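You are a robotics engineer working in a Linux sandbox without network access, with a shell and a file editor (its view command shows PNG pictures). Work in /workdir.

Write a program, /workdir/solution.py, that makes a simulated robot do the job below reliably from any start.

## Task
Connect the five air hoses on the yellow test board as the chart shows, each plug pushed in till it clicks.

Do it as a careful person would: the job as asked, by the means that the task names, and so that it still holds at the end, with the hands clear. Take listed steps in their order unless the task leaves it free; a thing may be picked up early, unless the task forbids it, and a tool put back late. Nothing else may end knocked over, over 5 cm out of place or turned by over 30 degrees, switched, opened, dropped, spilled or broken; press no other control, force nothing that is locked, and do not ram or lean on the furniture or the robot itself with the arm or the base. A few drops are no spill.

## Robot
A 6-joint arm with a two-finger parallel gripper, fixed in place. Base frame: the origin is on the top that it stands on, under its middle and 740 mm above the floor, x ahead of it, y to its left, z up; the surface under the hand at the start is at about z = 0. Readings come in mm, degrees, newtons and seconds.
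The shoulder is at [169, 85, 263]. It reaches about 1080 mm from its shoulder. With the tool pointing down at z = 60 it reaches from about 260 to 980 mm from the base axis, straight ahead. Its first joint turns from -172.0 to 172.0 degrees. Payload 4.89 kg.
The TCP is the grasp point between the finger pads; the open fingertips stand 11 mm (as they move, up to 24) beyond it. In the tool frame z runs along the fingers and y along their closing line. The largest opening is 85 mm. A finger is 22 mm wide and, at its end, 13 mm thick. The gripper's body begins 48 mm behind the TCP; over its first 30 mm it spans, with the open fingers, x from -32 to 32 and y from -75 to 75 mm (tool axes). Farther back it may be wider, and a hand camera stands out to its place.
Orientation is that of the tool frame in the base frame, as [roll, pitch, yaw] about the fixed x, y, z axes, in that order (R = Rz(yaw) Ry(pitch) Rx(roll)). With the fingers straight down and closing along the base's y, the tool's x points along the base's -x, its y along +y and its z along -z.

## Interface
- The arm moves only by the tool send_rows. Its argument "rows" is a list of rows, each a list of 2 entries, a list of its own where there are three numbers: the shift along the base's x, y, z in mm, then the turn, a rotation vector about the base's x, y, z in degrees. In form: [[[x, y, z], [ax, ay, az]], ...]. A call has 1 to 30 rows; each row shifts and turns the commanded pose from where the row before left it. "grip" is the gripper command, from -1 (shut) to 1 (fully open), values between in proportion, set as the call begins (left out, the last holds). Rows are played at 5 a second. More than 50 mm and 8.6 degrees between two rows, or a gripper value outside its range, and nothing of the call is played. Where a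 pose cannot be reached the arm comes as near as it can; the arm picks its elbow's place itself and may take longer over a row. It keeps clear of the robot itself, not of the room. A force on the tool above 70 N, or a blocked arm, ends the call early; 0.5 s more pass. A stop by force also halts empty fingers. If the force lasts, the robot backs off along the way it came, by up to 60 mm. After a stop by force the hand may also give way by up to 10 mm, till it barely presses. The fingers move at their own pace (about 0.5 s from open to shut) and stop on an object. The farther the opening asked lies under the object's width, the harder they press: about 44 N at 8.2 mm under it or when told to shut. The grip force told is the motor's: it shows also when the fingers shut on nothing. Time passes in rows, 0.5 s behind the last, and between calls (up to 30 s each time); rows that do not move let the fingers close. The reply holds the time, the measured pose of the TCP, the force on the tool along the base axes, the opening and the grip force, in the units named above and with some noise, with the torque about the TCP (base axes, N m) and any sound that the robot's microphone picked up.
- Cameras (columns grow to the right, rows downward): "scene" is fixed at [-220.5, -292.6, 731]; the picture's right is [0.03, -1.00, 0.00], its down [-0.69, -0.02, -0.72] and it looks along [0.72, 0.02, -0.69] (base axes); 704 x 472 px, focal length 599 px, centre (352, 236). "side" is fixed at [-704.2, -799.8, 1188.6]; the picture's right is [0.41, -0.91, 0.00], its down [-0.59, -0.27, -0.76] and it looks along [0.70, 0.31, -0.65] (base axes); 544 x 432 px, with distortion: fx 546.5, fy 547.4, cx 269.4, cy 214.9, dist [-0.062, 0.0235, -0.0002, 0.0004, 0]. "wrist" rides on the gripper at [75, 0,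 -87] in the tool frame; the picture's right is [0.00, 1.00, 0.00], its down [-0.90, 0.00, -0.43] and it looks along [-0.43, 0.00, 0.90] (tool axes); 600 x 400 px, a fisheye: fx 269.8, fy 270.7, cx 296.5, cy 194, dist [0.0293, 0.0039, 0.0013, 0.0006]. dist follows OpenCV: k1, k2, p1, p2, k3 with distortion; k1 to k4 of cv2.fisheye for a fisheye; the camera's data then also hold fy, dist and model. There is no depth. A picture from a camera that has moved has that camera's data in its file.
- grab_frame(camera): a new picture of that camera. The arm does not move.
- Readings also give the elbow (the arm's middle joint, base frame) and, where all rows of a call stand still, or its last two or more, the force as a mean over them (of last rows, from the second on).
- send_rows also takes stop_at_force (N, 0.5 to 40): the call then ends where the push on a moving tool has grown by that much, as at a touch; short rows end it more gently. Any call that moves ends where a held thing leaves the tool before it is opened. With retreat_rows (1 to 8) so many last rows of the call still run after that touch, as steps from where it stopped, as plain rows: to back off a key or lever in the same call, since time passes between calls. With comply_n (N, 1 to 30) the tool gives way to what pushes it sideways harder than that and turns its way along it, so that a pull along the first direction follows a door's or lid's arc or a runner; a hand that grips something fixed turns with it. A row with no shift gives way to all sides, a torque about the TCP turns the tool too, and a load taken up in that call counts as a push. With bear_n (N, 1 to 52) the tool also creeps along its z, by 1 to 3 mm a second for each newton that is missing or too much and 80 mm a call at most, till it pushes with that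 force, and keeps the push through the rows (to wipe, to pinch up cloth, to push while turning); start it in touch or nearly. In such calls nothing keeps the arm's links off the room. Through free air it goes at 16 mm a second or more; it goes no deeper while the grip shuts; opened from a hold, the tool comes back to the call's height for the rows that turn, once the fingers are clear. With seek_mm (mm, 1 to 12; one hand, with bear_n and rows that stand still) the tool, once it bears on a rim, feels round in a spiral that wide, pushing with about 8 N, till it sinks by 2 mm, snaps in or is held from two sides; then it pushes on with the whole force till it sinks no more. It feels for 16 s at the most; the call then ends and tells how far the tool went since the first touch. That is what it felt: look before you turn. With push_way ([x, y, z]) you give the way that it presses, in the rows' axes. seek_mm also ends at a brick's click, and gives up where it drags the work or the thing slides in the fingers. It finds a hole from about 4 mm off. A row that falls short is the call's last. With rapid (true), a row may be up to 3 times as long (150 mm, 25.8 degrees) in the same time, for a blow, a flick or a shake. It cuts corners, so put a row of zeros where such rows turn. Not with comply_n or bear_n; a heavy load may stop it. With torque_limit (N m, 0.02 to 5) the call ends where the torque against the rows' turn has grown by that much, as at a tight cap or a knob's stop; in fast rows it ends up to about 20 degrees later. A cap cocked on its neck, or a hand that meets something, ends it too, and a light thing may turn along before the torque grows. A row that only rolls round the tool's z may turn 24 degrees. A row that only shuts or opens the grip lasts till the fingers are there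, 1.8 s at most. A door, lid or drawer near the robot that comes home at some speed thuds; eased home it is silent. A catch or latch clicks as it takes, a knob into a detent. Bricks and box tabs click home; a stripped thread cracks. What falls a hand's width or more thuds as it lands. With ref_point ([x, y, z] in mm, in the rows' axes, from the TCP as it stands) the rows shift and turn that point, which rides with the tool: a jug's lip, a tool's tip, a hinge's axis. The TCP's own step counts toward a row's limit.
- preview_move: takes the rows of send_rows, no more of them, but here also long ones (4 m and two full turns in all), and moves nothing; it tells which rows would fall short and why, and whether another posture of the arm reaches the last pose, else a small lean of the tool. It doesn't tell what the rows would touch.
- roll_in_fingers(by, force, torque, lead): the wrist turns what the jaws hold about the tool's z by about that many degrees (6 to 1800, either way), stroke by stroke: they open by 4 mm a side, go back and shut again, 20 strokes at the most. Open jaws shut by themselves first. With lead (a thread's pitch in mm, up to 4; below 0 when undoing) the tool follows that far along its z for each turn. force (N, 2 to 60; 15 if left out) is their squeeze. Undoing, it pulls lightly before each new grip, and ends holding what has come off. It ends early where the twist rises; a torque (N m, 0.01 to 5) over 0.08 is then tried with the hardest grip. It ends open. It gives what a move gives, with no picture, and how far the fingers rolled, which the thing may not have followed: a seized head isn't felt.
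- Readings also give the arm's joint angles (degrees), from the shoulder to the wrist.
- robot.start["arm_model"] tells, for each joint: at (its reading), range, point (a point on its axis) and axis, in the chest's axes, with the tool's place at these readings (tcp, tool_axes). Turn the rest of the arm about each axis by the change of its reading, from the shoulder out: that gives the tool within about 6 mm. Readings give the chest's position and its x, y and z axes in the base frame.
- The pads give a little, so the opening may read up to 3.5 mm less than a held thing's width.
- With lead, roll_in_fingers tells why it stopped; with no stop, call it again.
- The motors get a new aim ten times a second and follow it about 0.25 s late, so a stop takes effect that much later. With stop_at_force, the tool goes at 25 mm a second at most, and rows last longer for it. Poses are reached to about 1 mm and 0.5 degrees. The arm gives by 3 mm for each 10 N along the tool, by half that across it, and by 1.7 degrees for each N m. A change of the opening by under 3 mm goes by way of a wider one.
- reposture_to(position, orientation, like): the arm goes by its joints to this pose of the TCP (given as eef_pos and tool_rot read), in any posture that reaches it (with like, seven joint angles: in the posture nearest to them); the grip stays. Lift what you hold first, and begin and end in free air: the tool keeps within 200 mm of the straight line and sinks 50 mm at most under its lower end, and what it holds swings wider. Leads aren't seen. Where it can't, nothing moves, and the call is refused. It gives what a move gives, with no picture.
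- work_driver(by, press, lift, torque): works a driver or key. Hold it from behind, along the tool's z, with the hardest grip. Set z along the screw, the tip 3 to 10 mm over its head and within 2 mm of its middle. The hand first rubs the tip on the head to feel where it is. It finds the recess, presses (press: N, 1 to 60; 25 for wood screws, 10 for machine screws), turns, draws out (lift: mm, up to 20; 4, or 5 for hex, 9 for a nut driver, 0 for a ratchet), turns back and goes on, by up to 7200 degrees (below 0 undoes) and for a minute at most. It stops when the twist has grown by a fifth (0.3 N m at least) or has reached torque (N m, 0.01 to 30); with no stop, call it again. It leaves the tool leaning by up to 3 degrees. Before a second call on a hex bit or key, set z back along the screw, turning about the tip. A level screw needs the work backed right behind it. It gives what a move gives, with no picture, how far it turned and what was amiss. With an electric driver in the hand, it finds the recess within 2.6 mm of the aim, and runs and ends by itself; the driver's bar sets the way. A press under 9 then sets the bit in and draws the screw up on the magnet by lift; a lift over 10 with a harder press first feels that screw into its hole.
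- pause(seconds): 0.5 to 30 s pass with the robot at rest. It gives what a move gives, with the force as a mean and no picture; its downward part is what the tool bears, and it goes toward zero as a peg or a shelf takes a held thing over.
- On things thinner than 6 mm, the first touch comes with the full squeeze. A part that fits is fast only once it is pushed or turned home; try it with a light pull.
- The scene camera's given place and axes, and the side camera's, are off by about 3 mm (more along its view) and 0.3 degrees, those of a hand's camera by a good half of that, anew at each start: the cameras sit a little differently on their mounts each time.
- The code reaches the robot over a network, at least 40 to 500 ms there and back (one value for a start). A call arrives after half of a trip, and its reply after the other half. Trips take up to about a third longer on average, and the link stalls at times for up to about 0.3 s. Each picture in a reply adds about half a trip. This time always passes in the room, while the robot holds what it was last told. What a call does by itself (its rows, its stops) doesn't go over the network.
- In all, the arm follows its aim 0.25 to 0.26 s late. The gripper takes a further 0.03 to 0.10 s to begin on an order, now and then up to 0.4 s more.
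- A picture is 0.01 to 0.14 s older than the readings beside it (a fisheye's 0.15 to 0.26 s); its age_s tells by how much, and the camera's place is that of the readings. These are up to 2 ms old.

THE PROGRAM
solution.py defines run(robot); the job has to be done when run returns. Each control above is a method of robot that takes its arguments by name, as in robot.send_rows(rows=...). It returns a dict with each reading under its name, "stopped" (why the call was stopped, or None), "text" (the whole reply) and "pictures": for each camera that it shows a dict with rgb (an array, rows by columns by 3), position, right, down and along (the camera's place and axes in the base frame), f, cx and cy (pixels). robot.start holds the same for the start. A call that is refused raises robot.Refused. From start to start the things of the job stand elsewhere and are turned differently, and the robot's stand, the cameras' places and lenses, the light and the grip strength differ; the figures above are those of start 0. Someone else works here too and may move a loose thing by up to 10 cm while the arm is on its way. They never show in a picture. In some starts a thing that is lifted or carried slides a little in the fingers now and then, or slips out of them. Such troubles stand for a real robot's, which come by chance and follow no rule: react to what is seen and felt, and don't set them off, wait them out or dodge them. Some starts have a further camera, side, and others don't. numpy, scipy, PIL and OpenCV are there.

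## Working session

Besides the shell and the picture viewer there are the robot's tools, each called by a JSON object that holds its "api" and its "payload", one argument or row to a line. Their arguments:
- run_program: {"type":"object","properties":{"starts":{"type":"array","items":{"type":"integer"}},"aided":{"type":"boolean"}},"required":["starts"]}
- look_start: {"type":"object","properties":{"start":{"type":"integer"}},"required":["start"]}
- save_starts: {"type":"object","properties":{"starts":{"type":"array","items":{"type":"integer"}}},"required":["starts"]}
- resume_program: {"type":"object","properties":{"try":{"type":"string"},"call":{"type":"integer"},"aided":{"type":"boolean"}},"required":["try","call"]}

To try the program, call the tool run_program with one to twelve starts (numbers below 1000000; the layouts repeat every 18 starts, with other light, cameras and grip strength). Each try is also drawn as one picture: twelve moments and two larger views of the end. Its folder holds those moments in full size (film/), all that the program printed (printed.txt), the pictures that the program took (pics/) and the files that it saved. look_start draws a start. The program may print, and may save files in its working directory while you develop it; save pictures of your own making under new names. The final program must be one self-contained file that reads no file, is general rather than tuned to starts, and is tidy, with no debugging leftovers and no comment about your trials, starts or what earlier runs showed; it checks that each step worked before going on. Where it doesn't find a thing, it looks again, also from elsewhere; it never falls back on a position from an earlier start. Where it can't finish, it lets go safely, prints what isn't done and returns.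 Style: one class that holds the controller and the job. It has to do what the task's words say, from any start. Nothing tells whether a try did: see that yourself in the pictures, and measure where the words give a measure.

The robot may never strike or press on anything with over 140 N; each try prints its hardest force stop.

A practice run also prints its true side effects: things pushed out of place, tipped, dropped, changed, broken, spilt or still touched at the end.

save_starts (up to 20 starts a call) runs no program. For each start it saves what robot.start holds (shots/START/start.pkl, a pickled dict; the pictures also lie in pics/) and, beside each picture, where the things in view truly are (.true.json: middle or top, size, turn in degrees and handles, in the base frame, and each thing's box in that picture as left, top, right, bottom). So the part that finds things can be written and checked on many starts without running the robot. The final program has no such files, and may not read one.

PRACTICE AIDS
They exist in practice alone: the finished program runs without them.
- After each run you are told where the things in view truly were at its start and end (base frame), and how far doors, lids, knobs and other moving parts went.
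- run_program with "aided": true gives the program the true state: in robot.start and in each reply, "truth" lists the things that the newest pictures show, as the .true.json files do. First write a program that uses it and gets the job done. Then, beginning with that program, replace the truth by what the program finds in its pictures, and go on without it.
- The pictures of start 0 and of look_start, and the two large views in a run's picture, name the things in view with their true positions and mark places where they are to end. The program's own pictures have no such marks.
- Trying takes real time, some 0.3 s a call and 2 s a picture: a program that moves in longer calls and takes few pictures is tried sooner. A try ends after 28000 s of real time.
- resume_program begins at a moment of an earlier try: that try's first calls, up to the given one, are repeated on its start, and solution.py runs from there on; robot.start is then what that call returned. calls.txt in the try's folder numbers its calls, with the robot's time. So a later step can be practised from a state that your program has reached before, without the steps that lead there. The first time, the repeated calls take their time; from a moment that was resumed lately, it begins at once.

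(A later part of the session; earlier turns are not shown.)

```bash
cd /workdir/dev; cat p2_vision.py
```

```text
def pixel_rays(view, pixels):
    """Unit sight lines through pixels of the fisheye."""
    xy = (np.asarray(pixels, float) - view.centre) / view.focal
    radius = np.maximum(np.linalg.norm(xy, axis=-1, keepdims=True), 1e-9)
    angle, k = radius, view.dist
    for _ in range(4):
        s = angle * angle
        angle = radius / (1 + s * (k[0] + s * (k[1] + s * (k[2] + s * k[3]))))
    return np.concatenate([xy / radius * np.sin(angle), np.cos(angle)], -1) @ view.axes


def board_pixels(view):
    """1 where the view shows the board, whose yellow is that of the yellow hose."""
    if "board" not in view.colours:
        rays = pixel_rays(view, np.indices(view.free.shape)[::-1].transpose(1, 2, 0))
        places = view.position + rays * ((view.position[2] - 5) / np.maximum(-rays[..., 2:], 1e-3))
        view.colours["board"] = (box_distance(places, BOARD_PARTS[0]) < 3).astype(np.float32)
    return view.colours["board"]


def colour_map(view, colour):
    """For each pixel, from 0 to 1, how clearly it has a hose's colour; the board's shadows are nearly orange."""
    if colour not in view.colours:
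        view.colours[colour] = hue_map(view, HUES[colour], 0.17, 0.35)
        if colour == "orange":
            view.colours[colour] *= 1 - board_pixels(view) * hue_map(view, (27, 60), 0.1, 0.2)
    return view.colours[colour]


def telling_pixels(view, colour):
    """1 where a hose of this colour would stand out if it were there."""
    return view.free * (1 - board_pixels(view)) if colour == "yellow" else view.free


def presence(views, colour, points):
    """For each point, from 0 to 1, how surely a hose of this colour is there: all views must agree."""
    least, seen = np.ones(points.shape[:-1]), np.zeros(points.shape[:-1], bool)
    for view in views:
        telling = sample(view, telling_pixels(view, colour), points) > 0.9
        least = np.where(telling, np.minimum(least, sample(view, colour_map(view, colour), points)), least)
        seen |= telling
    return least * seen


def touched_volume(views, colour, centre, points):
    """For each set of points near a place: how many lie in, or just over, a hose of this colour."""
    step, low = 2.0, np.r_[centre[:2] - 44, max(centre[2] - 20, 3)]
    shape = np.array([45, 45, 20])
    taken = presence(views, colour, low + step * np.indices(shape).transpose(1, 2, 3, 0)) > 0.5
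    cells = np.clip(np.round((points - 2 * UP - low) / step).astype(int), 0, shape - 1)
    return taken[cells[..., 0], cells[..., 1], cells[..., 2]].sum(-1)


def find_table_edge(views):
    """The y at which the table's colour ends in front of the board."""
    grid = level_grid((-200, 200), (-420, -120), 0, 3)
    colours = np.concatenate([sample(view, view.rgb, grid) for view in views], 1)
    seen = np.concatenate([sample(view, view.free, grid) > 0.99 for view in views], 1)
    shown = seen.sum(1) > 60
    rows = [np.median(row[valid], 0) for row, valid in zip(colours[shown], seen[shown])]
    rows = median_filter(rows, (13, 1), mode="nearest")
    tints = rows / (rows.mean(1, keepdims=True) + 1e-3)
    jumps = np.linalg.norm(tints[2:] - tints[:-2], axis=1) + np.linalg.norm(rows[2:] - rows[:-2], axis=1)
    return float(grid[shown, 0, 1][1 + jumps.argmax()])


def hangs_down(views, plug, edge):
    """Whether the hose of this plug comes to the table's front edge too soon to end there."""
    strip = level_grid((-450, 500), (edge + 5, edge + 20), 0, 2.0)
    found = np.max([presence(views, plug.colour, strip + z * UP) for z in (3, 9, 15)], 0) > 0.6
    reach = np.linalg.norm(strip - plug.centre, axis=-1)
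    return bool((found & (reach > 70) & (reach < HOSE_LENGTH - 20)).any(1).all())


def body_rays(view, colour):
    """Sight lines to the patches of a colour that are as thick and as short as a plug's body."""
    mask = (colour_map(view, colour) * telling_pixels(view, colour) > 0.5).astype(np.uint8)
    for outline in cv2.findContours(mask, cv2.RETR_CCOMP, cv2.CHAIN_APPROX_NONE)[0]:
        if cv2.contourArea(outline) < 150:
            cv2.drawContours(mask, [outline], -1, 1, -1)
    depth = cv2.distanceTransform(mask, cv2.DIST_L2, cv2.DIST_MASK_PRECISE)
    peaks = np.argwhere((depth == cv2.dilate(depth, np.ones((7, 7)))) & (depth > 1.9))
    scales = (view.position[2] - 15) / np.maximum(-pixel_rays(view, peaks[:, ::-1])[:, 2], 0.05) / view.focal[0]
    margin, middles = 60, set()
    padded = np.pad(depth, margin)
    for (row, column), scale in zip(peaks, scales):
        patch = padded[row:row + 2 * margin + 1, column:column + 2 * margin + 1]
        if 5.0 < depth[row, column] * scale < 13:
            labels = cv2.connectedComponents((patch > 0.75 * depth[row, column]).astype(np.uint8))[1]
            core = labels == labels[margin, margin]
            pixels = np.argwhere(core)[:, ::-1] + (column - margin, row - margin)
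            if patch[core].max() == depth[row, column] and np.ptp(pixels, axis=0).max() * scale < 22:
                middles.add(tuple(pixels.mean(0)))
    return [pixel_rays(view, middle) for middle in sorted(middles)]


def body_shift(view, colour, centre, axis):
    """How far a plug lies along its axis from where it is thought to be, and how well it shows (up to 1)."""
    step = 0.25
    sight = sight_line(view, centre)
    across = unit(np.cross(sight, axis))
    face = centre + BODY_HALF[1] * np.cross(across, axis)
    points = face + np.arange(-29, 29.1, step)[:, None, None] * axis + np.array([-1.5, 0, 1.5])[:, None] * across
    profile = 2 * sample(view, colour_map(view, colour), points).mean(1) - 1
    pattern = np.where(np.abs(np.arange(-16, 16.1, step)) < BODY_HALF[0] + 0.4, 1.0, -1.0)
    scores = np.correlate(profile, pattern) / len(pattern)
    shifts = np.arange(-13, 13.1, step)
    return shifts[scores > scores.max() - 0.02].mean() + 1.5 * np.tan(np.arcsin(sight @ axis)), scores.max()


def collar_rise(view, colour, mouth):
    """How far the plug in a socket stands above its seat, by its bare collar, and how well that shows (up to 1)."""
    step = 0.2
    front = unit((view.position - mouth) * (1, 1, 0))
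    heights, sides = np.arange(-13, 23.1, step)[:, None, None], np.arange(-5, 5.1, step)[:, None]
    points = mouth + 4 * front + (COLLAR + heights) * UP + sides * np.cross(UP, front)
    image = 2 * sample(view, colour_map(view, colour), points) - 1
    pattern = np.outer(np.where(np.abs(np.arange(-9, 9.1, step)) < 4, -1, 1), np.ones(15)).astype(np.float32)
    scores = cv2.matchTemplate(image, pattern, cv2.TM_CCORR) / pattern.size
    rows = np.nonzero(scores > scores.max() - 0.06)[0]
    return step * rows.mean() - 4, scores.max()


def length_on_board(views, colour):
    """How long a stretch of a hose lies on the board and its parts."""
    step = 2.0
    grid = level_grid((-320, 320), (-25, 100), 0, step)
    for low, high in BOARD_PARTS:
        grid[((grid >= low) & (grid <= high))[..., :2].all(-1), 2] = high[2]
    found = np.max([presence(views, colour, grid + rise * UP) for rise in (3, 10, 17, 24, 31)], 0) > 0.6
    for mouth in SOCKETS.values():
        found &= np.linalg.norm((grid - mouth)[..., :2], axis=-1) > 14
    patches = cv2.connectedComponentsWithStats(found.astype(np.uint8))[2][1:]
    return step * np.hypot(patches[:, 2], patches[:, 3]).max(initial=0)


def plug_axes(azimuth, dip, roll):
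    """A plug's axes as columns: toward its tip, then across its flats."""
    return Rotation.from_euler("ZYX", [azimuth, dip, roll], degrees=True).as_matrix()


def ray_gap(rays, offset, axes, half):
    """How far sight lines pass outside a box whose middle lies at this offset from the eye."""
    normals = unit(np.cross((rays @ axes)[:, None], np.eye(3)))
    return (np.abs(normals @ (offset @ axes)) - np.abs(normals) @ half).max(1)


def plug_gaps(view, rays, v):
    """For a plug's middle and angles: how far sight lines pass its body, its stub of hose and its metal parts."""
    axes = plug_axes(*v[3:6])

    def rod(start, end, radius):
        offset = v[:3] + axes[:, 0] * (start + end) / 2 - view.position
        return ray_gap(rays, offset, axes, np.array([(end - start) / 2 - radius, 0, 0])) - radius

    return (ray_gap(rays, v[:3] - view.position, axes, BODY_HALF - 2) - 2, rod(TAIL - 22, TAIL, HOSE_RADIUS),
            rod(TAIL, TIP, 4.0))


def plug_pixels(view, colour, v):
    """The pixels round a plug that tell of its outline: their sight lines, their colour and their size."""
    scale = np.linalg.norm(v[:3] - view.position) / view.focal[0]
    reach = np.arange(-int(36 / scale), int(36 / scale) + 1, max(1, int(0.7 / scale)))
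    pixels = np.round(project(view, v[:3])).astype(int) + np.stack(np.meshgrid(reach, reach), -1).reshape(-1, 2)
    pixels = pixels[((pixels >= 0) & (pixels < view.free.shape[::-1])).all(1)]
    at = (pixels[:, 1], pixels[:, 0])
    rays = pixel_rays(view, pixels)
    body, stub, metal = plug_gaps(view, rays, v)
    hidden = sum(colour_map(view, other)[at] for other in HUES if other not in (colour, "yellow")) > 0.3
    from_middle = np.linalg.norm(np.cross(rays, v[:3] - view.position), axis=1)
    stub_end = np.linalg.norm(np.cross(sight_line(view, v[:3]), plug_axes(*v[3:6])[:, 0])) * (12 - TAIL)
    useful = (body < 5) | ((np.minimum(stub, metal) < 4) & (from_middle < stub_end))
    useful &= (telling_pixels(view, colour)[at] > 0.5) & ~hidden & ~((metal < 0.5) & (body < 1))
    return rays[useful], colour_map(view, colour)[at][useful], scale


def aim_plug(views, colour, centre):
    """The azimuth and dip in which a plug points, from where its hose shows."""
    angles = np.array(list(product(range(0, 360, 5), range(-24, 85, 6))), float)
    points = centre + heading(*angles.T)[:, None] * np.array([-23, -27, -31, -35, -15, 17])[:, None]
    weights = np.array([1, 1, 1, 0.5, -0.7, -0.7])
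    score = sum(sample(view, cv2.blur(colour_map(view, colour), (3, 3)), points) @ weights for view in views)
    return angles[score.argmax()]


def fit_plug(views, colour, centre, angles=None):
    """Lay a plug's outline over its colour in several views."""
    views = [view for view in views if sample(view, view.free, centre) > 0.5]
    if len(views) < 2:
        return None
    v = np.r_[centre, np.r_[aim_plug(views, colour, centre), 0] if angles is None else angles, 0]
    for _ in range(3):
        patches = [plug_pixels(view, colour, v) for view in views]

        def misfits(change):
            w = v + change
            gaps = [np.minimum(*plug_gaps(view, rays, w)[:2]) - w[6] for view, (rays, _, _) in zip(views, patches)]
            return [(1 - np.tanh(gap / (0.3 + 0.6 * scale))) / 2 - seen
                    for gap, (_, seen, scale) in zip(gaps, patches)]

        def residuals(change):
            return np.concatenate(misfits(change) + [(v + change)[5:] / (25, 0.5), change[:5] / 30])

        change = least_squares(residuals, np.zeros(7), x_scale=[1, 1, 1, 5, 5, 10, 0.5], max_nfev=8, ftol=1e-3).x
        errors = [np.sqrt(np.mean(error ** 2)) if len(error) > 20 else 1.0 for error in misfits(change)]
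        v = v + change
    axis = heading(*v[3:5])
    behind = v[:3] + axis * np.arange(TAIL - 16, TAIL - 3, 2.0)[:, None]
    stub = np.mean([sample(view, colour_map(view, colour), behind) for view in views])
    sound = max(errors) < 0.3 and abs(v[6]) < 2 and stub > 0.4
    return SimpleNamespace(colour=colour, centre=v[:3], angles=v[3:6], axis=axis, sound=sound, errors=errors, grow=v[6], stub=stub)


def find_plugs(views, colour):
    """The loose plugs of a colour that show in at least two views."""
    sightings = [(view, ray) for view in views for ray in body_rays(view, colour)]
    places = []
    for (first, a), (second, b) in combinations(sightings, 2):
        if first is second or a @ b > 0.99:
            continue
        s, t = np.linalg.lstsq(np.stack([a, -b], 1), second.position - first.position, rcond=None)[0]
        near, far = first.position + s * a, second.position + t * b
        place = (near + far) / 2
        fixed = (any(np.hypot(*(place - mouth)[:2]) < 10 for mouth in SOCKETS.values())
                 or box_distance(place, BOARD_PARTS.transpose(1, 0, 2)).min() < 2)
        if np.linalg.norm(near - far) < 5 and 1 < place[2] < 75 and place[1] < 105 and not fixed:
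            places.append((a @ b, place))
    plugs, tried = [], []
    for _, place in sorted(places, key=lambda entry: entry[0]):
        if all(np.linalg.norm(place - other) > 10 for other in tried):
            tried.append(place)
            plug = fit_plug(views, colour, place)
            if plug and plug.sound and all(np.linalg.norm(plug.centre - other.centre) > 10 for other in plugs):
                plugs.append(plug)
    return plugs
```

```bash
cd /workdir/dev; cat p3_ctrl.py
```

```text
class HoseJob:
    """Drives the arm and does the job."""

    def __init__(self, robot):
        self.robot = robot
        self.reading = robot.start
        self.origin, self.axes = np.zeros(3), np.eye(3)
        self.mount = np.zeros(6)
        self.balance = 1.0
        self.board_found = self.calibrated = False
        self.table_edge = None
        self.opening = float(robot.start["opening"])
        self.heard = ""
        self.hold = None
        self.seated = {}
        self.bows = {}
        self.landings = dict.fromkeys(PLAN, 270.0)
        self.refused = []
        self.shifted = []
        self.planned = {}
        self.botched = []
        self.pressed = []
        self.setbacks = 0
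        self.tries = dict.fromkeys(PLAN, 0)
        self.unseen = dict.fromkeys(PLAN, 0)
        self.doubt = False
        self.read_arm(robot.start)

    # The arm's geometry

    def read_arm(self, start):
        model = start["arm_model"]
        point, axis = np.array(model["point"], float), np.array(model["axis"], float)
        point += start["chest position"]
        tcp = np.array(model["tcp"], float) + start["chest position"]

        def flat_length(v):
            return np.linalg.norm(v - (v @ axis[1]) * axis[1])

        self.arm = SimpleNamespace(
            pivot=point[0], side=(point[5] - point[0]) @ axis[1], upper=flat_length(point[3] - point[1]),
            fore=flat_length(point[4] - point[3]), wrist=abs((tcp - point[5]) @ axis[5]),
            tool=abs((tcp - point[5]) @ axis[6]), ranges=np.delete(np.array(model["range"], float), 2, 0))

    def wrist_axes(self, positions, fingers):
        """For TCP places and finger directions in the base frame: the wrist's place and the arm's axes there."""
        wrist = positions - self.arm.tool * fingers
        out = wrist - self.arm.pivot
        radius = np.maximum(np.hypot(out[:, 0], out[:, 1]), self.arm.side + 1)
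        swing = azimuth_of(out) - np.degrees(np.arcsin(self.arm.side / radius))
        left = heading(swing + 90)
        return wrist, swing, left, unit(np.cross(left, fingers))

    def posture(self, positions, rotations):
        """Joint angles (elbow up), how many degrees the nearest is from its end, and balls round the arm."""
        arm = self.arm
        positions, rotations = positions @ self.axes.T + self.origin, self.axes @ rotations
        x, z = rotations[:, :, 0], rotations[:, :, 2]
        wrist, swing, left, back = self.wrist_axes(positions, z)
        ahead = heading(swing)
        knuckle = wrist + arm.wrist * back
        out, high = ((knuckle - arm.pivot) * ahead).sum(1), knuckle[:, 2] - arm.pivot[2]
        bend = np.arccos(np.clip((out ** 2 + high ** 2 - arm.upper ** 2 - arm.fore ** 2)
                                 / (2 * arm.upper * arm.fore), -1, 1))
        lean = np.arctan2(out, high) - np.arctan2(arm.fore * np.sin(bend), arm.upper + arm.fore * np.cos(bend))
        pitch = np.arctan2(back[:, 2], -(back * ahead).sum(1))
        joints = np.degrees(np.stack([
            np.radians(wrap(swing)), lean, bend, lean + bend - pitch, np.arccos(np.clip((z * left).sum(1), -1, 1)),
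            np.arctan2((x * np.cross(z, back)).sum(1), (x * back).sum(1))], 1))
        spare = np.minimum(joints - arm.ranges[:, 0], arm.ranges[:, 1] - joints)
        spare[:, 2] = np.minimum(spare[:, 2], joints[:, 2] - 14)
        spare[:, 4] = np.minimum(spare[:, 4], np.minimum(joints[:, 4], 180 - joints[:, 4]) - 18)
        elbow = arm.pivot + arm.upper * (np.sin(lean)[:, None] * ahead + np.cos(lean)[:, None] * UP)
        inner = knuckle - (arm.side - 7) * left
        balls = [knuckle + 40 * back, knuckle, (knuckle + wrist) / 2, (knuckle + inner) / 2, inner,
                 0.8 * inner + 0.2 * elbow, 0.6 * inner + 0.4 * elbow, 0.3 * inner + 0.7 * elbow]
        balls += [elbow + side * left for side in (7, 70, 120, 155)]
        upper = [arm.pivot + 138 * left + part * (elbow - arm.pivot) for part in (0, 0.25, 0.5, 0.75)]
        return (joints, spare.min(1), (np.stack(balls, 1) - self.origin) @ self.axes,
                (np.stack(upper, 1) - self.origin) @ self.axes)

    # Clearance

    @contextmanager
    def ignoring(self, colour, socket=None):
        """Leave the bow of a hose, and the plug in a socket, out of the clearances for a while."""
        bows, seated = self.bows, self.seated
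        self.bows = {other: bow for other, bow in bows.items() if other != colour}
        self.seated = {other: hose for other, hose in seated.items() if other != socket}
        try:
            yield
        finally:
            self.bows, self.seated = bows, seated

    def room_distance(self, points):
        """Distance of points from all that is fixed: table, board, seated plugs, chart, walls, the robot's foot."""
        base = points @ self.axes.T + self.origin
        column = np.hypot(base[..., 0] - self.arm.pivot[0], base[..., 1] - self.arm.pivot[1]) - 72
        distance = np.minimum(box_distance(base, ROBOT_PLATE), np.maximum(column, base[..., 2] - 340))
        mast = np.linalg.norm(base[..., :2] - ROBOT_MAST, axis=-1) - MAST_RADIUS
        distance = np.minimum(distance, np.minimum(mast, points[..., 2]))
        if not self.board_found:
            return distance
        x, y, z = points[..., 0], points[..., 1], points[..., 2]
        chart = np.maximum((108 + 0.3 * z - y) * 0.95, z - 270)
        distance = np.minimum(distance, np.minimum(chart, np.minimum(390 - y, 590 - x)))
        low = z < 170
        near, nearest = points[low], distance[low]
        for part in BOARD_PARTS:
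            nearest = np.minimum(nearest, box_distance(near, part))
        for name, mouth in SOCKETS.items():
            top = mouth[2] + (SEATED - TAIL if name in self.seated else 0)
            off = np.hypot(near[:, 0] - mouth[0], near[:, 1] - mouth[1]) - 8.5
            nearest = np.minimum(nearest, np.maximum(off, near[:, 2] - top))
        distance[low] = nearest
        return distance

    def clearances(self, positions, rotations, opening=PICK_OPENING, slack=0.0):
        """For many poses: joints, spare joint travel, room at the fingertips and the rest, depth into hose bows."""
        joints, spare, arm_balls, upper_arm = self.posture(positions, rotations)
        fingers = positions[:, None] + finger_points(opening) @ rotations.transpose(0, 2, 1)
        hand = positions[:, None] + HAND_BALLS[:, :3] @ rotations.transpose(0, 2, 1)
        balls = np.concatenate([hand, arm_balls], 1)
        radii = np.concatenate([HAND_BALLS[:, 3], [48.0] * 8, [62.0] * 4])
        body = (self.room_distance(balls) - radii).min(1)
        own = np.linalg.norm(hand[:, :, None] - upper_arm[:, None], axis=-1) - HAND_BALLS[:, 3, None] - 66
        brush = np.zeros(len(positions))
        for colour, bow in self.bows.items():
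            curtain, stray = hose_curtain(bow)
            margin = slack + stray + (10 if len(self.seated_ends(colour)) == 2 else 18)
            gap = cdist(balls.reshape(-1, 3), curtain).reshape(len(balls), -1, len(curtain)) - radii[:, None]
            tips = cdist(fingers[:, ::7].reshape(-1, 3), curtain).reshape(len(balls), -1, len(curtain))
            brush += (np.clip(margin - np.minimum(gap.min(1), tips.min(1)), 0, 50) ** 2).sum(1) / 120
        return SimpleNamespace(joints=joints, spare=spare, tips=self.room_distance(fingers).min(1),
                               body=np.minimum(body, own.min((1, 2))), brush=brush)

    def pose_costs(self, positions, rotations, tips=15.0, body=12.0, opening=PICK_OPENING, slack=0.0):
        """A cost for each pose, infinite where the arm can't or mustn't go, and the joint angles."""
        room = self.clearances(np.asarray(positions), np.asarray(rotations), opening, slack)
        cost = room.brush + 0.5 * np.maximum(12 - room.spare, 0) + 0.3 * np.maximum(25 - room.body, 0)
        return np.where((room.spare > 3) & (room.tips >= tips) & (room.body >= body), cost, np.inf), room.joints

    # Moving

    @property
    def pose(self):
        rotation = Rotation.from_euler("xyz", self.reading["tool_rot"], degrees=True).as_matrix()
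        return (np.array(self.reading["eef_pos"], float) - self.origin) @ self.axes, self.axes.T @ rotation

    def send(self, rows, **options):
        self.reading = self.robot.send_rows(rows=rows, **options)
        self.heard += " " + str(self.reading.get("heard") or "")
        return self.reading["stopped"]

    def rest(self, rows=1, **options):
        return self.send([[[0, 0, 0], [0, 0, 0]]] * rows, **options)

    def set_opening(self, opening):
        self.opening = opening
        self.rest(3, grip=opening / 42.5 - 1)

    def trace(self, poses, shift=30.0, swing=7.5):
        """Closely spaced poses along straight legs, rolling the wrist the way round that its range allows."""
        positions, rotations = [poses[0][0][None]], [poses[0][1][None]]
        rolls = self.posture(np.array([p for p, _ in poses]), np.array([r for _, r in poses]))[0][:, 5]
        for (p0, r0), (p1, r1), roll0, roll1 in zip(poses, poses[1:], rolls, rolls[1:]):
            t = np.linspace(0, 1, 61)[:, None]
            places, z = p0 + t * (p1 - p0), unit(r0[:, 2] + t * (r1[:, 2] - r0[:, 2]))
            back = self.wrist_axes(places @ self.axes.T + self.origin, z @ self.axes.T)[3] @ self.axes
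            roll = np.radians(roll0 + t * (roll1 - roll0))
            x = np.cos(roll) * back + np.sin(roll) * np.cross(z, back)
            frames = np.stack([x, np.cross(z, x), z], -1)
            turns = np.degrees(np.arccos(np.clip(((frames[1:] * frames[:-1]).sum((1, 2)) - 1) / 2, -1, 1)))
            effort = np.r_[0, np.cumsum(np.maximum(turns / swing, np.linalg.norm(p1 - p0) / 60 / shift) + 1e-9)]
            marks = np.interp(np.linspace(0, effort[-1], int(effort[-1]) + 2)[1:], effort, np.arange(61))
            low = np.minimum(marks.astype(int), 59)
            u, _, v = np.linalg.svd(frames[low] + (marks - low)[:, None, None] * (frames[low + 1] - frames[low]))
            positions.append(p0 + marks[:, None] / 60 * (p1 - p0))
            rotations.append(u @ v)
        return np.concatenate(positions), np.concatenate(rotations)

    def path_cost(self, poses, margin=15.0):
        """Length plus brushing of a path; infinite if it comes closer to things than its own ends do."""
        positions, rotations = self.trace(poses, 20.0, 10.0)
        room = self.clearances(positions, rotations, self.opening, margin)
        for values, wanted in ((room.spare, 2.0), (room.tips, margin), (room.body, margin)):
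            if values.min() < min(wanted, values[0], values[-1]) - 1:
                return np.inf
        return 0.3 * len(positions) + 0.5 * room.brush.sum()

    def follow(self, poses, shift=30.0, swing=7.5, settle=1, **options):
        """Go through these poses; gives the reason if the move was stopped."""
        positions, rotations = self.trace([self.pose] + list(poses), shift, swing)
        shifts = np.diff(positions, axis=0) @ self.axes.T
        turns = Rotation.from_matrix(rotations[1:] @ rotations[:-1].transpose(0, 2, 1)).as_rotvec(degrees=True)
        rows = [[s.tolist(), t.tolist()] for s, t in zip(shifts, turns @ self.axes.T)]
        rows += [[[0, 0, 0], [0, 0, 0]]] * settle
        for first in range(0, len(rows), 30):
            stopped = self.send(rows[first:first + 30], **options)
            if stopped:
                return stopped
            if np.linalg.norm(self.pose[0] - positions[min(first + 30, len(shifts))]) > 12:
                return "the arm fell short"
        return None

    def move(self, poses, shift=30.0, swing=7.5, **options):
        stopped = self.follow(poses, shift, swing, **options)
        if stopped:
            raise RuntimeError(f"a move ended early ({stopped})")

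    def route(self, start, goal):
        """The cheapest of a few ways between two poses: its cost and its poses."""
        ways = [[goal]]
        for height, forward in product((150, 240, 310), (0, 140)):
            over = [(np.array([p[0], min(p[1], -forward) if forward else p[1], max(p[2], height)]), r)
                    for p, r in (start, goal)]
            ways += [[over[0], over[1], goal], [over[0], goal], [over[1], goal]]
        costs = [self.path_cost([start] + way) for way in ways]
        if min(costs) == np.inf:
            for x, height, azimuth in product((-60, 120), (220, 300), (110, 180, 250)):
                ways.append([(np.array([x, -150.0, height]), tool_axes(azimuth, 0)), goal])
                costs.append(self.path_cost([start] + ways[-1]))
        return min(costs), ways[int(np.argmin(costs))]

    def travel(self, poses, costs=0.0):
        """Take the empty hand to the handiest of these poses; gives its index."""
        if not len(poses):
            raise RuntimeError("no pose to go to")
        positions, rotations = np.array([p for p, _ in poses]), np.array([r for _, r in poses])
        total, joints = self.pose_costs(positions, rotations, slack=15.0)
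        total = 2 * total + costs + np.abs(joints[:, 5] - self.reading["joint angles"][-1]) / 40
        for index in np.argsort(total)[:6]:
            if total[index] < np.inf:
                cost, way = self.route(self.pose, poses[index])
                if cost < np.inf:
                    self.move(way, 35.0, 8.0, settle=2)
                    return index
        raise RuntimeError("no clear way for the arm")

    # Looking

    def placed(self, view):
        return placed_view(view, self.origin, self.axes, self.mount)

    def raw_look(self):
        reply = self.robot.grab_frame(camera="wrist")
        self.truth = reply.get("truth")
        self.heard += " " + str(reply.get("heard") or "")
        view = make_view(reply["pictures"]["wrist"], self.balance)
        view.free = free_pixels(view, self.reading["opening"])
        return view

    def look(self):
        return self.placed(self.raw_look())

    @staticmethod
    def viewpoint(eye, target, azimuth):
        """The pose that puts the hand camera at the eye, with the target a little above the picture's middle."""
        sight = unit(np.asarray(target, float) - eye)
        y = unit(np.cross(sight, heading(azimuth)))
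        z = turn(y, 14.0) @ sight
        rotation = np.stack([np.cross(y, z), y, z], -1)
        return eye - rotation @ (75.0, 0.0, -87.0), rotation

    def look_at(self, target, offsets, azimuths, costs=None):
        """Move the hand camera to one of these offsets from the target; earlier entries are preferred."""
        costs = 4.0 * np.arange(len(offsets)) if costs is None else costs
        choices = list(product(enumerate(offsets), enumerate(azimuths)))
        target = np.asarray(target, float)
        self.travel([self.viewpoint(target + offset, target, azimuth) for (_, offset), (_, azimuth) in choices],
                    np.array([costs[i] + 2.0 * j for (i, _), (j, _) in choices]))

    def locate_board(self):
        """Find the board by its colour, then fix it, and the hand camera's mounting, by the sockets."""
        self.origin, self.axes, self.board_found, self.balance = np.zeros(3), np.eye(3), False, 1.0
        views = [make_view(picture) for name, picture in self.robot.start["pictures"].items() if name != "wrist"]
        position, rotation = self.pose
        self.opening = PICK_OPENING
        self.move([(np.r_[position[:2], max(position[2], 340.0)], rotation)], 25.0, grip=PICK_OPENING / 42.5 - 1)
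        ruled_out = []
        for swing in (None, 0, 90, -90):
            if swing is not None:
                self.travel([(np.r_[position[:2], 400.0], tool_axes(azimuth_of(-position) + swing, 0))])
                views += [self.raw_look(), make_view(self.robot.grab_frame(camera="scene")["pictures"]["scene"])]
            score, middle, yaw = find_yellow_board(views, ruled_out)
            if score < 0.15:
                continue
            inward = unit((self.arm.pivot - middle) * (1, 1, 0))
            self.look_at(middle + 50 * UP, [390 * UP + back * inward for back in (0, 70, 140, 220)],
                         (yaw - 90, yaw + 90))
            views.append(self.raw_look())
            score, origin, yaw = match_sockets(views[-1], middle, yaw)
            if score > 1.5:
                self.origin, self.axes, self.board_found = origin, turn(UP, yaw), True
                table = sample(self.placed(views[-1]), views[-1].rgb, level_grid((-300, 300), (-200, -60), 0, 5))
                self.balance = 1 / np.median(table / (table.mean(-1, keepdims=True) + 1e-3), (0, 1))
                return self.calibrate()
            ruled_out.append(middle)
        raise RuntimeError("the yellow board was not found")

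    def calibrate(self):
        views = []
        for target, offset, azimuths in (
                ((-190, 40, 52), (30, -40, 200), (270, 290, 250)), ((-10, 0, 52), (0, -120, 130), (270, 250, 290)),
                ((170, 40, 52), (-50, -40, 200), (250, 230, 210)), ((30, 0, 52), (-80, -20, 170), (180, 200, 160)),
                ((-40, 0, 52), (0, -20, 200), (90, 110, 130))):
            try:
                self.look_at(target, [np.add(offset, (back, -20 * up, 40 * up))
                                      for up in (0, 1, 2) for back in (0, -60, 60)], azimuths)
                views.append(self.raw_look())
            except RuntimeError:
                continue
        for _ in range(2):
            marks = [(view, mouth, find_bore(self.placed(view), mouth)) for view in views for mouth in SOCKETS.values()
                     if np.linalg.norm(self.placed(view).position - mouth) < 300]
            marks = [mark for mark in marks if mark[2] is not None]
            if len(marks) < 10:
                raise RuntimeError("too few of the board's sockets could be seen")

            def misfit(v):
                origin, axes = self.origin + v[:3], turn(UP, v[3]) @ self.axes
                errors = [project(placed_view(view, origin, axes, v[4:]), mouth) - pixel for view, mouth, pixel in marks]
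                return np.r_[np.ravel(errors) / 0.3, (self.origin[2] + v[2]) / 0.5, v[4:7] / 2.0, v[7:] / 0.2]

            fit = least_squares(misfit, np.r_[np.zeros(4), self.mount], loss="cauchy", f_scale=2.0, diff_step=None).x
            self.origin, self.axes, self.mount = self.origin + fit[:3], turn(UP, fit[3]) @ self.axes, fit[4:]
        self.calibrated = True
        self.note("calibration", len(marks), np.median(np.abs(misfit(np.r_[np.zeros(4), self.mount]))) * 0.3, self.origin, azimuth_of(self.axes[:, 0]), self.mount)
```

```bash
cd /workdir/dev; sed -n 1,400p p4_job.py
```

```text
    def survey(self):
        """Three views of the table in front of the board, and one of the board."""
        stations = [((-140, -130, 0), -55), ((10, -115, 0), 30), ((0, 10, 30), -70), ((150, -130, 0), -55)]
        sides = np.roll((0, -60, 60), self.setbacks)
        views = []
        for target, back in stations[::1 if self.pose[0][0] < 0 else -1]:
            self.look_at(target, [(side, back, height) for height in (340, 385) for side in sides], (270, 250, 290))
            views.append(self.look())
        if self.table_edge is None:
            self.table_edge = find_table_edge(views)
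        self.keep("survey", views=views)
        return views

    def close_views(self, place, azimuth):
        """Two views of a plug from close by, if possible from either side of the azimuth in which it points."""
        heights, alongs, sides = spread((175, 230, 290), (50, 0, -60, 110), (90, -90, 45, -45, 0, 150, -150))
        offsets = np.outer(sides, heading(azimuth + 90)) + np.outer(alongs, heading(azimuth)) + np.outer(heights, UP)
        costs = (heights - 175) / 8 + np.abs(alongs - 40) / 25 + np.abs(np.abs(sides) - 90) / 30
        views = []
        for _ in range(2):
            self.look_at(place, offsets, azimuth + np.array([0, 20, -20, 45, -45, 90, -90]), costs)
            views.append(self.look())
            apart = np.degrees(np.arccos(np.clip(-unit(offsets) @ sight_line(views[0], place), -1, 1)))
            costs = costs + np.maximum(50 - apart, 0) ** 2 / 40
        return views

    # Taking a plug

    def grasp_choices(self, centre, azimuth, dip, sequel):
        """Ways to take a plug by its body, the fingers slanting along it from behind, and what they cost.

        The sequel gives, for each slant, the stances from which the plug could then be pushed in.
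        """
        slants, lifts, skews = spread(SLANTS, (-2, 0, 1, 1.5, 2, 3, 4.5, 6), (0, 8, -8, 16, -16, 24, -24))
        axes = heading(azimuth + skews, dip)
        rotations = tool_axes(azimuth + skews, 90 - slants - dip)
        ends = centre + 5 * axes + lifts[:, None] * heading(azimuth + skews, dip - 90)
        positions = ends - FINGER_REACH * rotations[:, :, 2]
        costs, joints = self.pose_costs(positions, rotations, tips=0.2, body=6.0)
        costs += self.pose_costs(positions - BACK_OFF * rotations[:, :, 2], rotations)[0] / 2
        costs += ((slants - SLANTS[0]) / 6) ** 2 + (lifts + 2) ** 2 / 6 + 3 * np.maximum(lifts - 3, 0) ** 2
        costs += (skews / 6) ** 2
        for slant, stances in sequel.items():
            winding = np.maximum(np.abs(stances.rolls - joints[slants == slant, 5:]) - stances.free_roll, 0)
            costs[slants == slant] += (stances.costs + winding).min(1)
        return costs, positions, rotations, axes

    def plan_grasp(self, plug, views, sequel, like=False):
        """The best way to take a plug that keeps the fingers off the other hoses."""
        azimuth, dip = plug.angles[:2]
        centre = plug.centre
        if centre[2] < 11.5 and abs(dip) < 9:
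            centre, dip = np.r_[centre[:2], BODY_HALF[2]], 0.0
        costs, positions, rotations, axes = self.grasp_choices(centre, azimuth, dip, sequel)
        costs += 25 * sum(np.linalg.norm(centre - place) < 12 for place in self.refused)
        if like:
            costs[np.abs(self.posture(positions, rotations)[0][:, 5] - self.reading["joint angles"][-1]) > 40] = np.inf
        fingers = positions[:, None] + finger_points(PICK_OPENING, 3.0) @ rotations.transpose(0, 2, 1)
        touches = {other: touched_volume(views, other, centre, fingers) for other in PLAN if other != plug.colour}
        total = costs + 3 * np.sqrt(sum(touches.values()))
        without = {other: (costs + 3 * np.sqrt(sum(touches.values()) - count)).min() for other, count in touches.items()}
        best = int(np.argmin(total))
        return SimpleNamespace(plug=plug, centre=centre, axis=axes[best], pose=(positions[best], rotations[best]),
                               cost=total[best], without=without, touches={other: int(n[best]) for other, n in touches.items() if n[best]})

    def take(self, colour, place, azimuth, sequel, limit=np.inf):
        """Look at the plug near this place from close by, once more on the way in, and grasp it if that is handy."""
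        for _ in range(3):
            views = self.close_views(place, azimuth)
            plugs = [plug for plug in find_plugs(views, colour) if np.linalg.norm(plug.centre - place) < 110]
            if not plugs:
                self.keep("lost", views=views, colour=colour, place=place)
                self.note("MISHAP0", "not seen", colour)
                azimuth += 30
                continue
            plug = min(plugs, key=lambda plug: np.linalg.norm(plug.centre - place))
            place, azimuth = plug.centre, plug.angles[0]
            for socket in self.seated_ends(colour):
                self.bows[colour] = hose_bow(socket, plug.centre, plug.axis)[:-3]
            with self.ignoring(colour):
                grasp = self.plan_grasp(plug, views, sequel)
            if not grasp.cost < limit:
                self.keep("dear", views=views, colour=colour, place=place)
                self.tell(plug)
                self.note("dear", grasp.cost, limit, grasp.touches)
                return False
            position, rotation = grasp.pose
            self.travel([(position - BACK_OFF * rotation[:, 2], rotation)])
            views.append(self.look())
            plug = fit_plug(views, colour, plug.centre, plug.angles)
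            self.tell(plug)
            self.keep("take", plug=plug, views=views)
            if plug and plug.sound and np.linalg.norm(plug.centre - place) < 4:
                with self.ignoring(colour):
                    grasp = self.plan_grasp(plug, views, sequel, like=True)
                self.note("grasp", grasp.cost, grasp.touches)
                if grasp.cost < np.inf:
                    self.close_on(colour, grasp.centre, grasp.axis, grasp.pose)
                    self.bows.pop(colour, None)
                    return True
        return False

    def close_on(self, colour, centre, axis, pose):
        """Slide the open fingers over a plug's body, feeling for things in the way, and shut them."""
        position, rotation = pose
        self.move([(position - 20 * rotation[:, 2], rotation)], 15.0, settle=2)
        if self.follow([pose], 3.0, stop_at_force=5.0):
            self.note("touch", (self.pose[0] - position) @ rotation)
            self.move([(self.pose[0] - 1.0 * rotation[:, 2], rotation)])
        if (position - self.pose[0]) @ rotation[:, 2] < 5:
            self.rest(4, grip=-1.0)
        if not 11 < self.reading["opening"] < (17 if centre[2] < 9 else 20.5):
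            self.note("closed", self.reading["opening"], (self.pose[0] - position) @ rotation)
            self.refused.append(centre)
            raise RuntimeError(f"the fingers did not get the {colour} plug")
        position, rotation = self.pose
        self.opening = self.reading["opening"]
        self.hold = SimpleNamespace(colour=colour, place=(centre - position) @ rotation * (1, 0, 1), far_end=None,
                                    slant=np.degrees(np.arctan2(axis @ rotation[:, 0], axis @ rotation[:, 2])))
        self.note("hold", self.reading["opening"], self.reading["grasp_force"], self.hold.place, self.hold.slant)

    def grip_seated(self, socket, rise=0.0):
        """Grasp the plug that stands in a socket, so far above its seat."""
        colour = self.seated[socket]
        trailing = azimuth_of(self.bows[colour][10] - SOCKETS[socket])
        with self.ignoring(colour, socket):
            choices = [(cost + abs(slant - SLANTS[0]) / 3, slant, azimuth) for slant in SLANTS
                       for stances in [self.stances(usual_hold(slant), socket, trailing)]
                       for cost, azimuth in zip(stances.costs, stances.azimuths)]
        cost, slant, azimuth = min(choices)
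        self.note("grip seated", socket, rise, cost, slant, azimuth)
        if cost == np.inf:
            raise RuntimeError(f"the plug in {socket} can't be reached")
        position, rotation = socket_pose(usual_hold(slant), socket, azimuth, TIP - SEATED - rise - 2)
        with self.ignoring(None, socket):
            self.travel([(position - BACK_OFF * rotation[:, 2], rotation)])
        try:
            self.close_on(colour, SOCKETS[socket] + (SEATED + rise) * UP, -UP, (position, rotation))
        finally:
            if self.reading["opening"] < 5:
                del self.seated[socket]
                self.pressed = [other for other in self.pressed if other != socket]

    def held_plug(self):
        """The middle and the axis of the held plug."""
        position, rotation = self.pose
        slant = np.radians(self.hold.slant)
        return position + rotation @ self.hold.place, rotation @ (np.sin(slant), 0, np.cos(slant))

    def check_hold(self):
        """See whether the plug still sits in the fingers, and how far it has slid."""
        view = self.look()
        centre, axis = self.held_plug()
        shift, score = body_shift(view, self.hold.colour, centre, axis)
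        self.keep("hold", views=[view], pose=self.pose, hold=self.hold)
        self.tell(SimpleNamespace(colour=self.hold.colour, centre=centre, axis=axis, angles=np.array([azimuth_of(self.pose[1][:, 0]), 90, 0]), errors=[self.reading["opening"]], grow=shift, stub=score))
        if self.reading["opening"] < 9 or score > 0.45 and abs(shift) > 9:
            raise RuntimeError(f"the {self.hold.colour} plug sits badly in the fingers")
        if score > 0.45:
            self.hold.place = self.hold.place + (shift + 0.5) * axis @ self.pose[1]

    def release(self):
        """Open the fingers and draw them back."""
        self.hold = None
        self.set_opening(PICK_OPENING)
        position, rotation = self.pose
        self.move([(position - BACK_OFF * rotation[:, 2], rotation)], 12.0)

    # Carrying

    def steer(self, stages):
        """The cheapest smooth way for the held plug through one choice of each stage, or None.

        A stage gives for each choice the plug's middle, the hand's azimuth, the plug's dip and a cost.
        """
        usual_step = np.array([10.0, 10.0, 12.0, 20.0, 20.0, 28.0])
        position, rotation = self.pose
        lifted = (position + 35 * UP, rotation)
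        total, before, trail = np.zeros(1), self.posture(lifted[0][None], rotation[None])[0], []
        for centres, azimuths, dips, costs in stages:
            positions, rotations = held_pose(self.hold, centres, azimuths, dips)
            more, joints = self.pose_costs(positions, rotations, tips=2.0, opening=self.opening)
            effort = cdist(joints / usual_step, before / usual_step, "sqeuclidean")
            ways = np.where(effort < 9, total + effort, np.inf)
            trail.append((positions, rotations, ways.argmin(1)))
            total, before = ways.min(1) + costs + more, joints
            if total.min() == np.inf:
                self.note("steer fails at", len(trail), len(stages))
                return None
        way, choice = [], total.argmin()
        for positions, rotations, earlier in trail[::-1]:
            way.insert(0, (positions[choice], rotations[choice]))
            choice = earlier[choice]
        self.note("steer", total.min(), [round(azimuth_of(r[:, 0]) % 360) for _, r in way], self.path_cost([lifted] + way, 5.0))
        return [lifted] + way if self.path_cost([lifted] + way, 5.0) < np.inf else None

    def carry(self, way):
        self.move(way[:1], 10.0, settle=0)
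        self.move(way[1:], 18.0, 6.0, settle=2)

    def edge_risk(self, places):
        return np.maximum(self.table_edge + 100 - places[..., 1], 0) / 20

    def hanging_stages(self, spot, facing, heights_down):
        """Peel the held hose up from over its far end, carry it hanging, and lower that end toward a spot."""
        centre, axis = self.held_plug()
        first_dip = dip_of(axis)
        far_end = np.clip(self.hold.far_end, (-260, self.table_edge + 80, 0), (330, 40, 0))
        azimuths, heights, nods, dx, dy = spread(range(0, 360, 15), (345, 310), (0, -15, 15), (0, -70, 70), (0, 50, -40))
        strays = (345 - heights) / 35 + np.abs(nods) / 15 + np.hypot(dx, dy) / 50
        stages = []
        for rise, along in zip((0.25, 0.45, 0.65, 0.85) + (1.0,) * 8, (0.0,) * 4 + tuple(np.linspace(0, 1, 8))):
            under = far_end + along * (spot - far_end) + np.stack([dx, dy, 0 * dx], 1)
            centres = centre + rise * (hanging_place(under, azimuths, heights) - centre)
            askew = (1 - rise) * (wrap(azimuths - azimuth_of(centre - far_end)) / 30) ** 2
            stages.append((centres, azimuths, first_dip + rise * (HANG_DIP + nods - first_dip),
                           strays + askew + self.edge_risk(centres) + self.edge_risk(under)))
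        swings, nods = spread(range(-30, 31, 15), (0, -15, 15))
        for height in heights_down:
            stages.append((hanging_place(spot, facing + swings, height), facing + swings, HANG_DIP + nods,
                           (swings / 15) ** 2 + np.abs(nods) / 8))
        return stages

    def landing_stages(self, plan):
        """With the free end of the held hose on the table: stand the plug up, turn, and come over a socket."""
        start = hanging_place(landing_spot(plan.socket, plan.bearing), plan.facing, 245.0)
        goal = SOCKETS[plan.socket] + 70 * UP
        swings, nods, sides, rises = spread(range(-165, 166, 15), (0, -15, -30), (0, 50, -50, 100, -100), (0, -25, 35))
        azimuths = plan.bearing + 180 + swings
        stages = []
        for t in (0.2, 0.4, 0.6, 0.8, 1.0):
            strays = (1 - t) * np.outer(sides, heading(plan.facing + 90)) + np.outer(rises, UP) * (t < 1)
            costs = ((1 - t) * (azimuths - plan.facing) / 25) ** 2 + crowding(azimuths, plan.bearing)
            costs += np.abs(nods) / 15 + np.linalg.norm(strays, axis=1) / 30
            dips = np.interp(t, (0, 0.4), (HANG_DIP, 90)) + nods
            stages.append((start + t * (goal - start) + strays, azimuths, dips, costs))
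        stances = self.stances(self.hold, plan.socket, plan.bearing)
        stances.costs += ((stances.azimuths - plan.azimuth) / 15) ** 2
        return stages + [self.socket_stage(plan.socket, stances)]

    @staticmethod
    def socket_stage(socket, stances):
        return SOCKETS[socket] + (TIP + 18) * UP, stances.azimuths, 90.0, stances.costs

    def round_stages(self, anchor, goal, last_dip):
        """Swing the held plug round the front of its hose's seated end, to over a place."""
        centre, axis = self.held_plug()
        bearings = [wrap(azimuth_of(place - anchor) + 90) - 90 for place in (centre, goal)]
        radii = [np.linalg.norm((place - anchor)[:2]) for place in (centre, goal)]
        dips = dip_of(axis), last_dip
        swings, nods, bulges, heights = spread(range(-60, 171, 10), (0, -15, -30), (0, -40, 30), (0, 45, -20))
        swings *= np.sign(anchor[0] - max(centre, goal, key=lambda place: place[1])[0]) or 1
        stages = []
        for t in np.linspace(0, 1, 10)[1:-1]:
            bearing = np.interp(t, (0, 1), bearings)
            radius = np.minimum(np.interp(t, (0, 1), radii) + bulges * np.sin(np.pi * t), 265)
            centres = anchor * (1, 1, 0) + np.outer(radius, heading(bearing)) + np.outer(125 + heights, UP)
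            costs = (swings / 90) ** 2 + np.abs(nods) / 15 + np.abs(bulges) / 40 + np.abs(heights) / 30
            stages.append((centres, bearing + swings, np.interp(t, (0, 0.8), dips) + nods,
                           costs + crowding(bearing + swings, bearing + 180)))
        return stages

    def hangs_over_edge(self, colour):
        """Whether the scene camera shows a hose of this colour across the table's front edge."""
        picture = self.robot.grab_frame(camera="scene")["pictures"]["scene"]
        view = placed_view(make_view(picture), self.origin, self.axes, np.zeros(6))
        strip = level_grid((-450, 450), (self.table_edge + 12, self.table_edge + 25), HOSE_RADIUS, 2.0)
        thin = cv2.morphologyEx(sample(view, hue_map(view, HUES[colour]), strip), cv2.MORPH_TOPHAT, np.ones((1, 21)))
        return bool((thin.max(1) > 0.6).all())

    def lay_down(self, views, others):
        """Lay the held hose along the board where it is least in the way of the other hoses and their plugs."""
        lanes = []
        for x, y, facing in product(range(-140, 161, 50), np.arange(-95.0, self.table_edge + 115, -12.0), (180, 170, 190, 20)):
            line = np.array([x, y, 4.0]) + np.linspace(-185, 185, 75)[:, None] * heading(facing)
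            spot = line[0] - TRAIL * heading(facing)
            if min(spot[1] - 60, line[-1, 1]) < self.table_edge + 60 or max(spot[1], line[-1, 1]) > -80:
                continue
            ends = held_pose(self.hold, np.array([hanging_place(spot, facing, 300.0), line[-1] + 16 * UP]), facing,
                             np.array([HANG_DIP, 0.0]))
            cost = self.pose_costs(*ends, tips=2.0)[0].sum() + self.edge_risk(line[-1]) - spot[1] / 40
            if cost < np.inf:
                strip = line[:, None] + np.linspace(-24, 24, 13)[:, None] * heading(facing + 90)
                cover = sum(presence(views, other, strip) for other in PLAN if other != self.hold.colour)
                cost += 40 * np.mean(cover) + 30 * np.mean(cover[-8:])
                cost += sum(np.maximum(45 - np.linalg.norm(line - place, axis=1).min(), 0) / 5 for place in others)
                lanes.append((cost, spot, facing))
        laid, least_y = 0, self.table_edge
        for cost, spot, facing in sorted(lanes, key=lambda lane: lane[0])[:60:3]:
            if spot[1] < least_y:
                continue
            self.note("lane", cost, spot, facing)
            swings = np.array([0.0, 10, -10, 20, -20])
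            way = self.steer(self.hanging_stages(spot, facing, (305.0,)) + [
                (spot + reach * heading(facing) + height * UP, facing + swings, dip, np.abs(swings) / 10)
                for reach, height, dip in TRAILING_PATH])
            if way:
                self.hold.far_end = spot
                self.carry(way)
                laid += 1
                if laid == 3 or not self.hangs_over_edge(self.hold.colour):
                    break
                self.note("MISHAP0", "over the edge")
                least_y = min(spot[1] + 50, -110)
        if not laid:
            raise RuntimeError("no room to lay the hose down")
        self.release()

    # Plugging in

    def stances(self, hold, socket, trailing=None):
        """The sides from which the hand may push a plug into a socket, with their costs and wrist rolls."""
        azimuths = np.arange(130.0, 411.0, 5.0)
        positions, rotations = socket_pose(hold, socket, azimuths, TIP - SEATED)
        costs, joints = self.pose_costs(positions, rotations, tips=-5.0, body=4.0, opening=2 * BODY_HALF[1])
        costs += self.pose_costs(positions + 40 * UP, rotations, tips=3.0)[0] / 2
        costs += self.pose_costs(positions - BACK_OFF * rotations[:, :, 2], rotations, tips=3.0)[0] / 2
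        costs += np.abs(azimuths - 270) / 40 + (0 if trailing is None else crowding(azimuths, trailing))
        return SimpleNamespace(azimuths=azimuths, costs=costs, rolls=joints[:, 5], free_roll=120.0)

    def first_sequel(self, colour):
        """For each slant, the handiest stance at either socket of a loose hose, which may turn freely on the way."""
        return {slant: SimpleNamespace(rolls=0.0, free_roll=360.0, costs=min(
            self.stances(usual_hold(slant), socket).costs.min() for socket in PLAN[colour])) for slant in SLANTS}

    def second_sequel(self, first, second):
        trailing = azimuth_of(SOCKETS[first] - SOCKETS[second])
        return {slant: self.stances(usual_hold(slant), second, trailing) for slant in SLANTS}

    def waiting_costs(self, first, second):
        """For bearings round a hose's first socket: the cost of taking its other plug from there to the second."""
        sequel = self.second_sequel(first, second)
        costs = [self.grasp_choices(landing_spot(first, bearing) + 18 * UP, bearing, 42.0, sequel)[0].min()
                 for bearing in BEARINGS]
        return np.minimum(costs, 120)

    def spot_cost(self, colour, spot, views):
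        """How ill a free plug rests in a spot: among other hoses, near the table's edge or near the board."""
        around = level_grid((-36, 37), (-36, 37), 4, 3) + spot
        exposed = 1 + 6 * ramp(self.table_edge + 75 - around[..., 1], 0, 40)
        clutter = sum((presence(views, other, around) * exposed).mean() for other in PLAN if other != colour)
        return 20 * clutter + self.edge_risk(spot) + max(self.table_edge + 50 - spot[1], 0, (spot[1] + 140) / 6)

    def resting_costs(self, colour, views):
        """For bearings round a hose's seated end: the cost of leaving its free plug there."""
        first, second = self.sockets_of(colour)
        with self.ignoring(colour):
            waiting = gaussian_filter1d(self.waiting_costs(first, second), 1.2)
        return waiting + [self.spot_cost(colour, spot, views) for spot in landing_spot(first, BEARINGS)]

    def plan_landings(self, views):
        """Sockets for the held plug, with bearings on which the other plug can await its turn; the best first."""
        colour = self.hold.colour
        plans = []
        for first, second in (PLAN[colour], PLAN[colour][::-1]):
            waiting = self.waiting_costs(first, second)
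            after_sweep = minimum_filter1d(gaussian_filter1d(waiting, 1.2), 11) + 35
            waiting = gaussian_filter1d(np.minimum(waiting, after_sweep), 1.3)
            waiting += [self.spot_cost(colour, spot, views) for spot in landing_spot(first, BEARINGS)]
            for bearing in np.arange(195.0, 346.0, 10.0):
                spot = landing_spot(first, bearing)
                if not self.table_edge + 50 < spot[1] < -95:
                    continue
                stances = self.stances(self.hold, first, bearing)
                swings = np.arange(-60.0, 61.0, 15.0)
                facings = bearing + 180 + swings
                hanging = held_pose(self.hold, hanging_place(spot, facings, 280.0), facings, HANG_DIP)
                hangs, joints = self.pose_costs(*hanging)
                turns = wrap(stances.azimuths - bearing - 180)
                costs = (hangs + (swings / 15) ** 2)[:, None] + stances.costs + turning_cost(turns)
                costs += np.maximum(np.abs(stances.rolls - joints[:, 5:]) - stances.free_roll, 0)
                rests = drifted(first, bearing, turns)
                costs += np.interp(rests, BEARINGS, waiting).mean(1)
                swing, stance = np.unravel_index(costs.argmin(), costs.shape)
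                rest = rests[stance].mean()
                cost = costs.min() + self.spot_cost(colour, spot, views)
                cost += 40 * sum(socket == first and abs(old - bearing) < 25 for socket, old in self.botched)
                plans.append(SimpleNamespace(cost=cost, socket=first, bearing=bearing, facing=facings[swing], rest=rest,
                                             azimuth=stances.azimuths[stance]))
        return sorted(plans, key=lambda plan: plan.cost)

    def depth_in(self, socket):
        return SOCKETS[socket][2] + TIP - self.held_plug()[0][2]

    def feel_tip(self, socket, azimuth):
        """Touch the socket's outside with the plug's tip: how much farther toward the hand it is than thought."""
        position, rotation = socket_pose(self.hold, socket, azimuth, 4.0)
        for side in (1, -1):
            out = side * heading(azimuth)
            start = position + 20 * out
            if self.pose_costs([start], [rotation], tips=1.0, body=4.0, opening=self.opening)[0][0] < np.inf:
                self.move([(start + 14 * UP, rotation), (start, rotation)], 5.0, settle=3)
                touched = self.follow([(position - 3 * out, rotation)], 0.6, stop_at_force=2.0)
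                gap = (self.pose[0] - position) @ out
                self.move([(self.pose[0] + 2 * out + rise * UP, rotation) for rise in (0, 14)], 5.0, settle=0)
                self.note("feel", side, bool(touched), side * (TOUCH_GAP - gap))
                if touched and gap < 18:
                    return side * (TOUCH_GAP - gap)
        return 0.0
```

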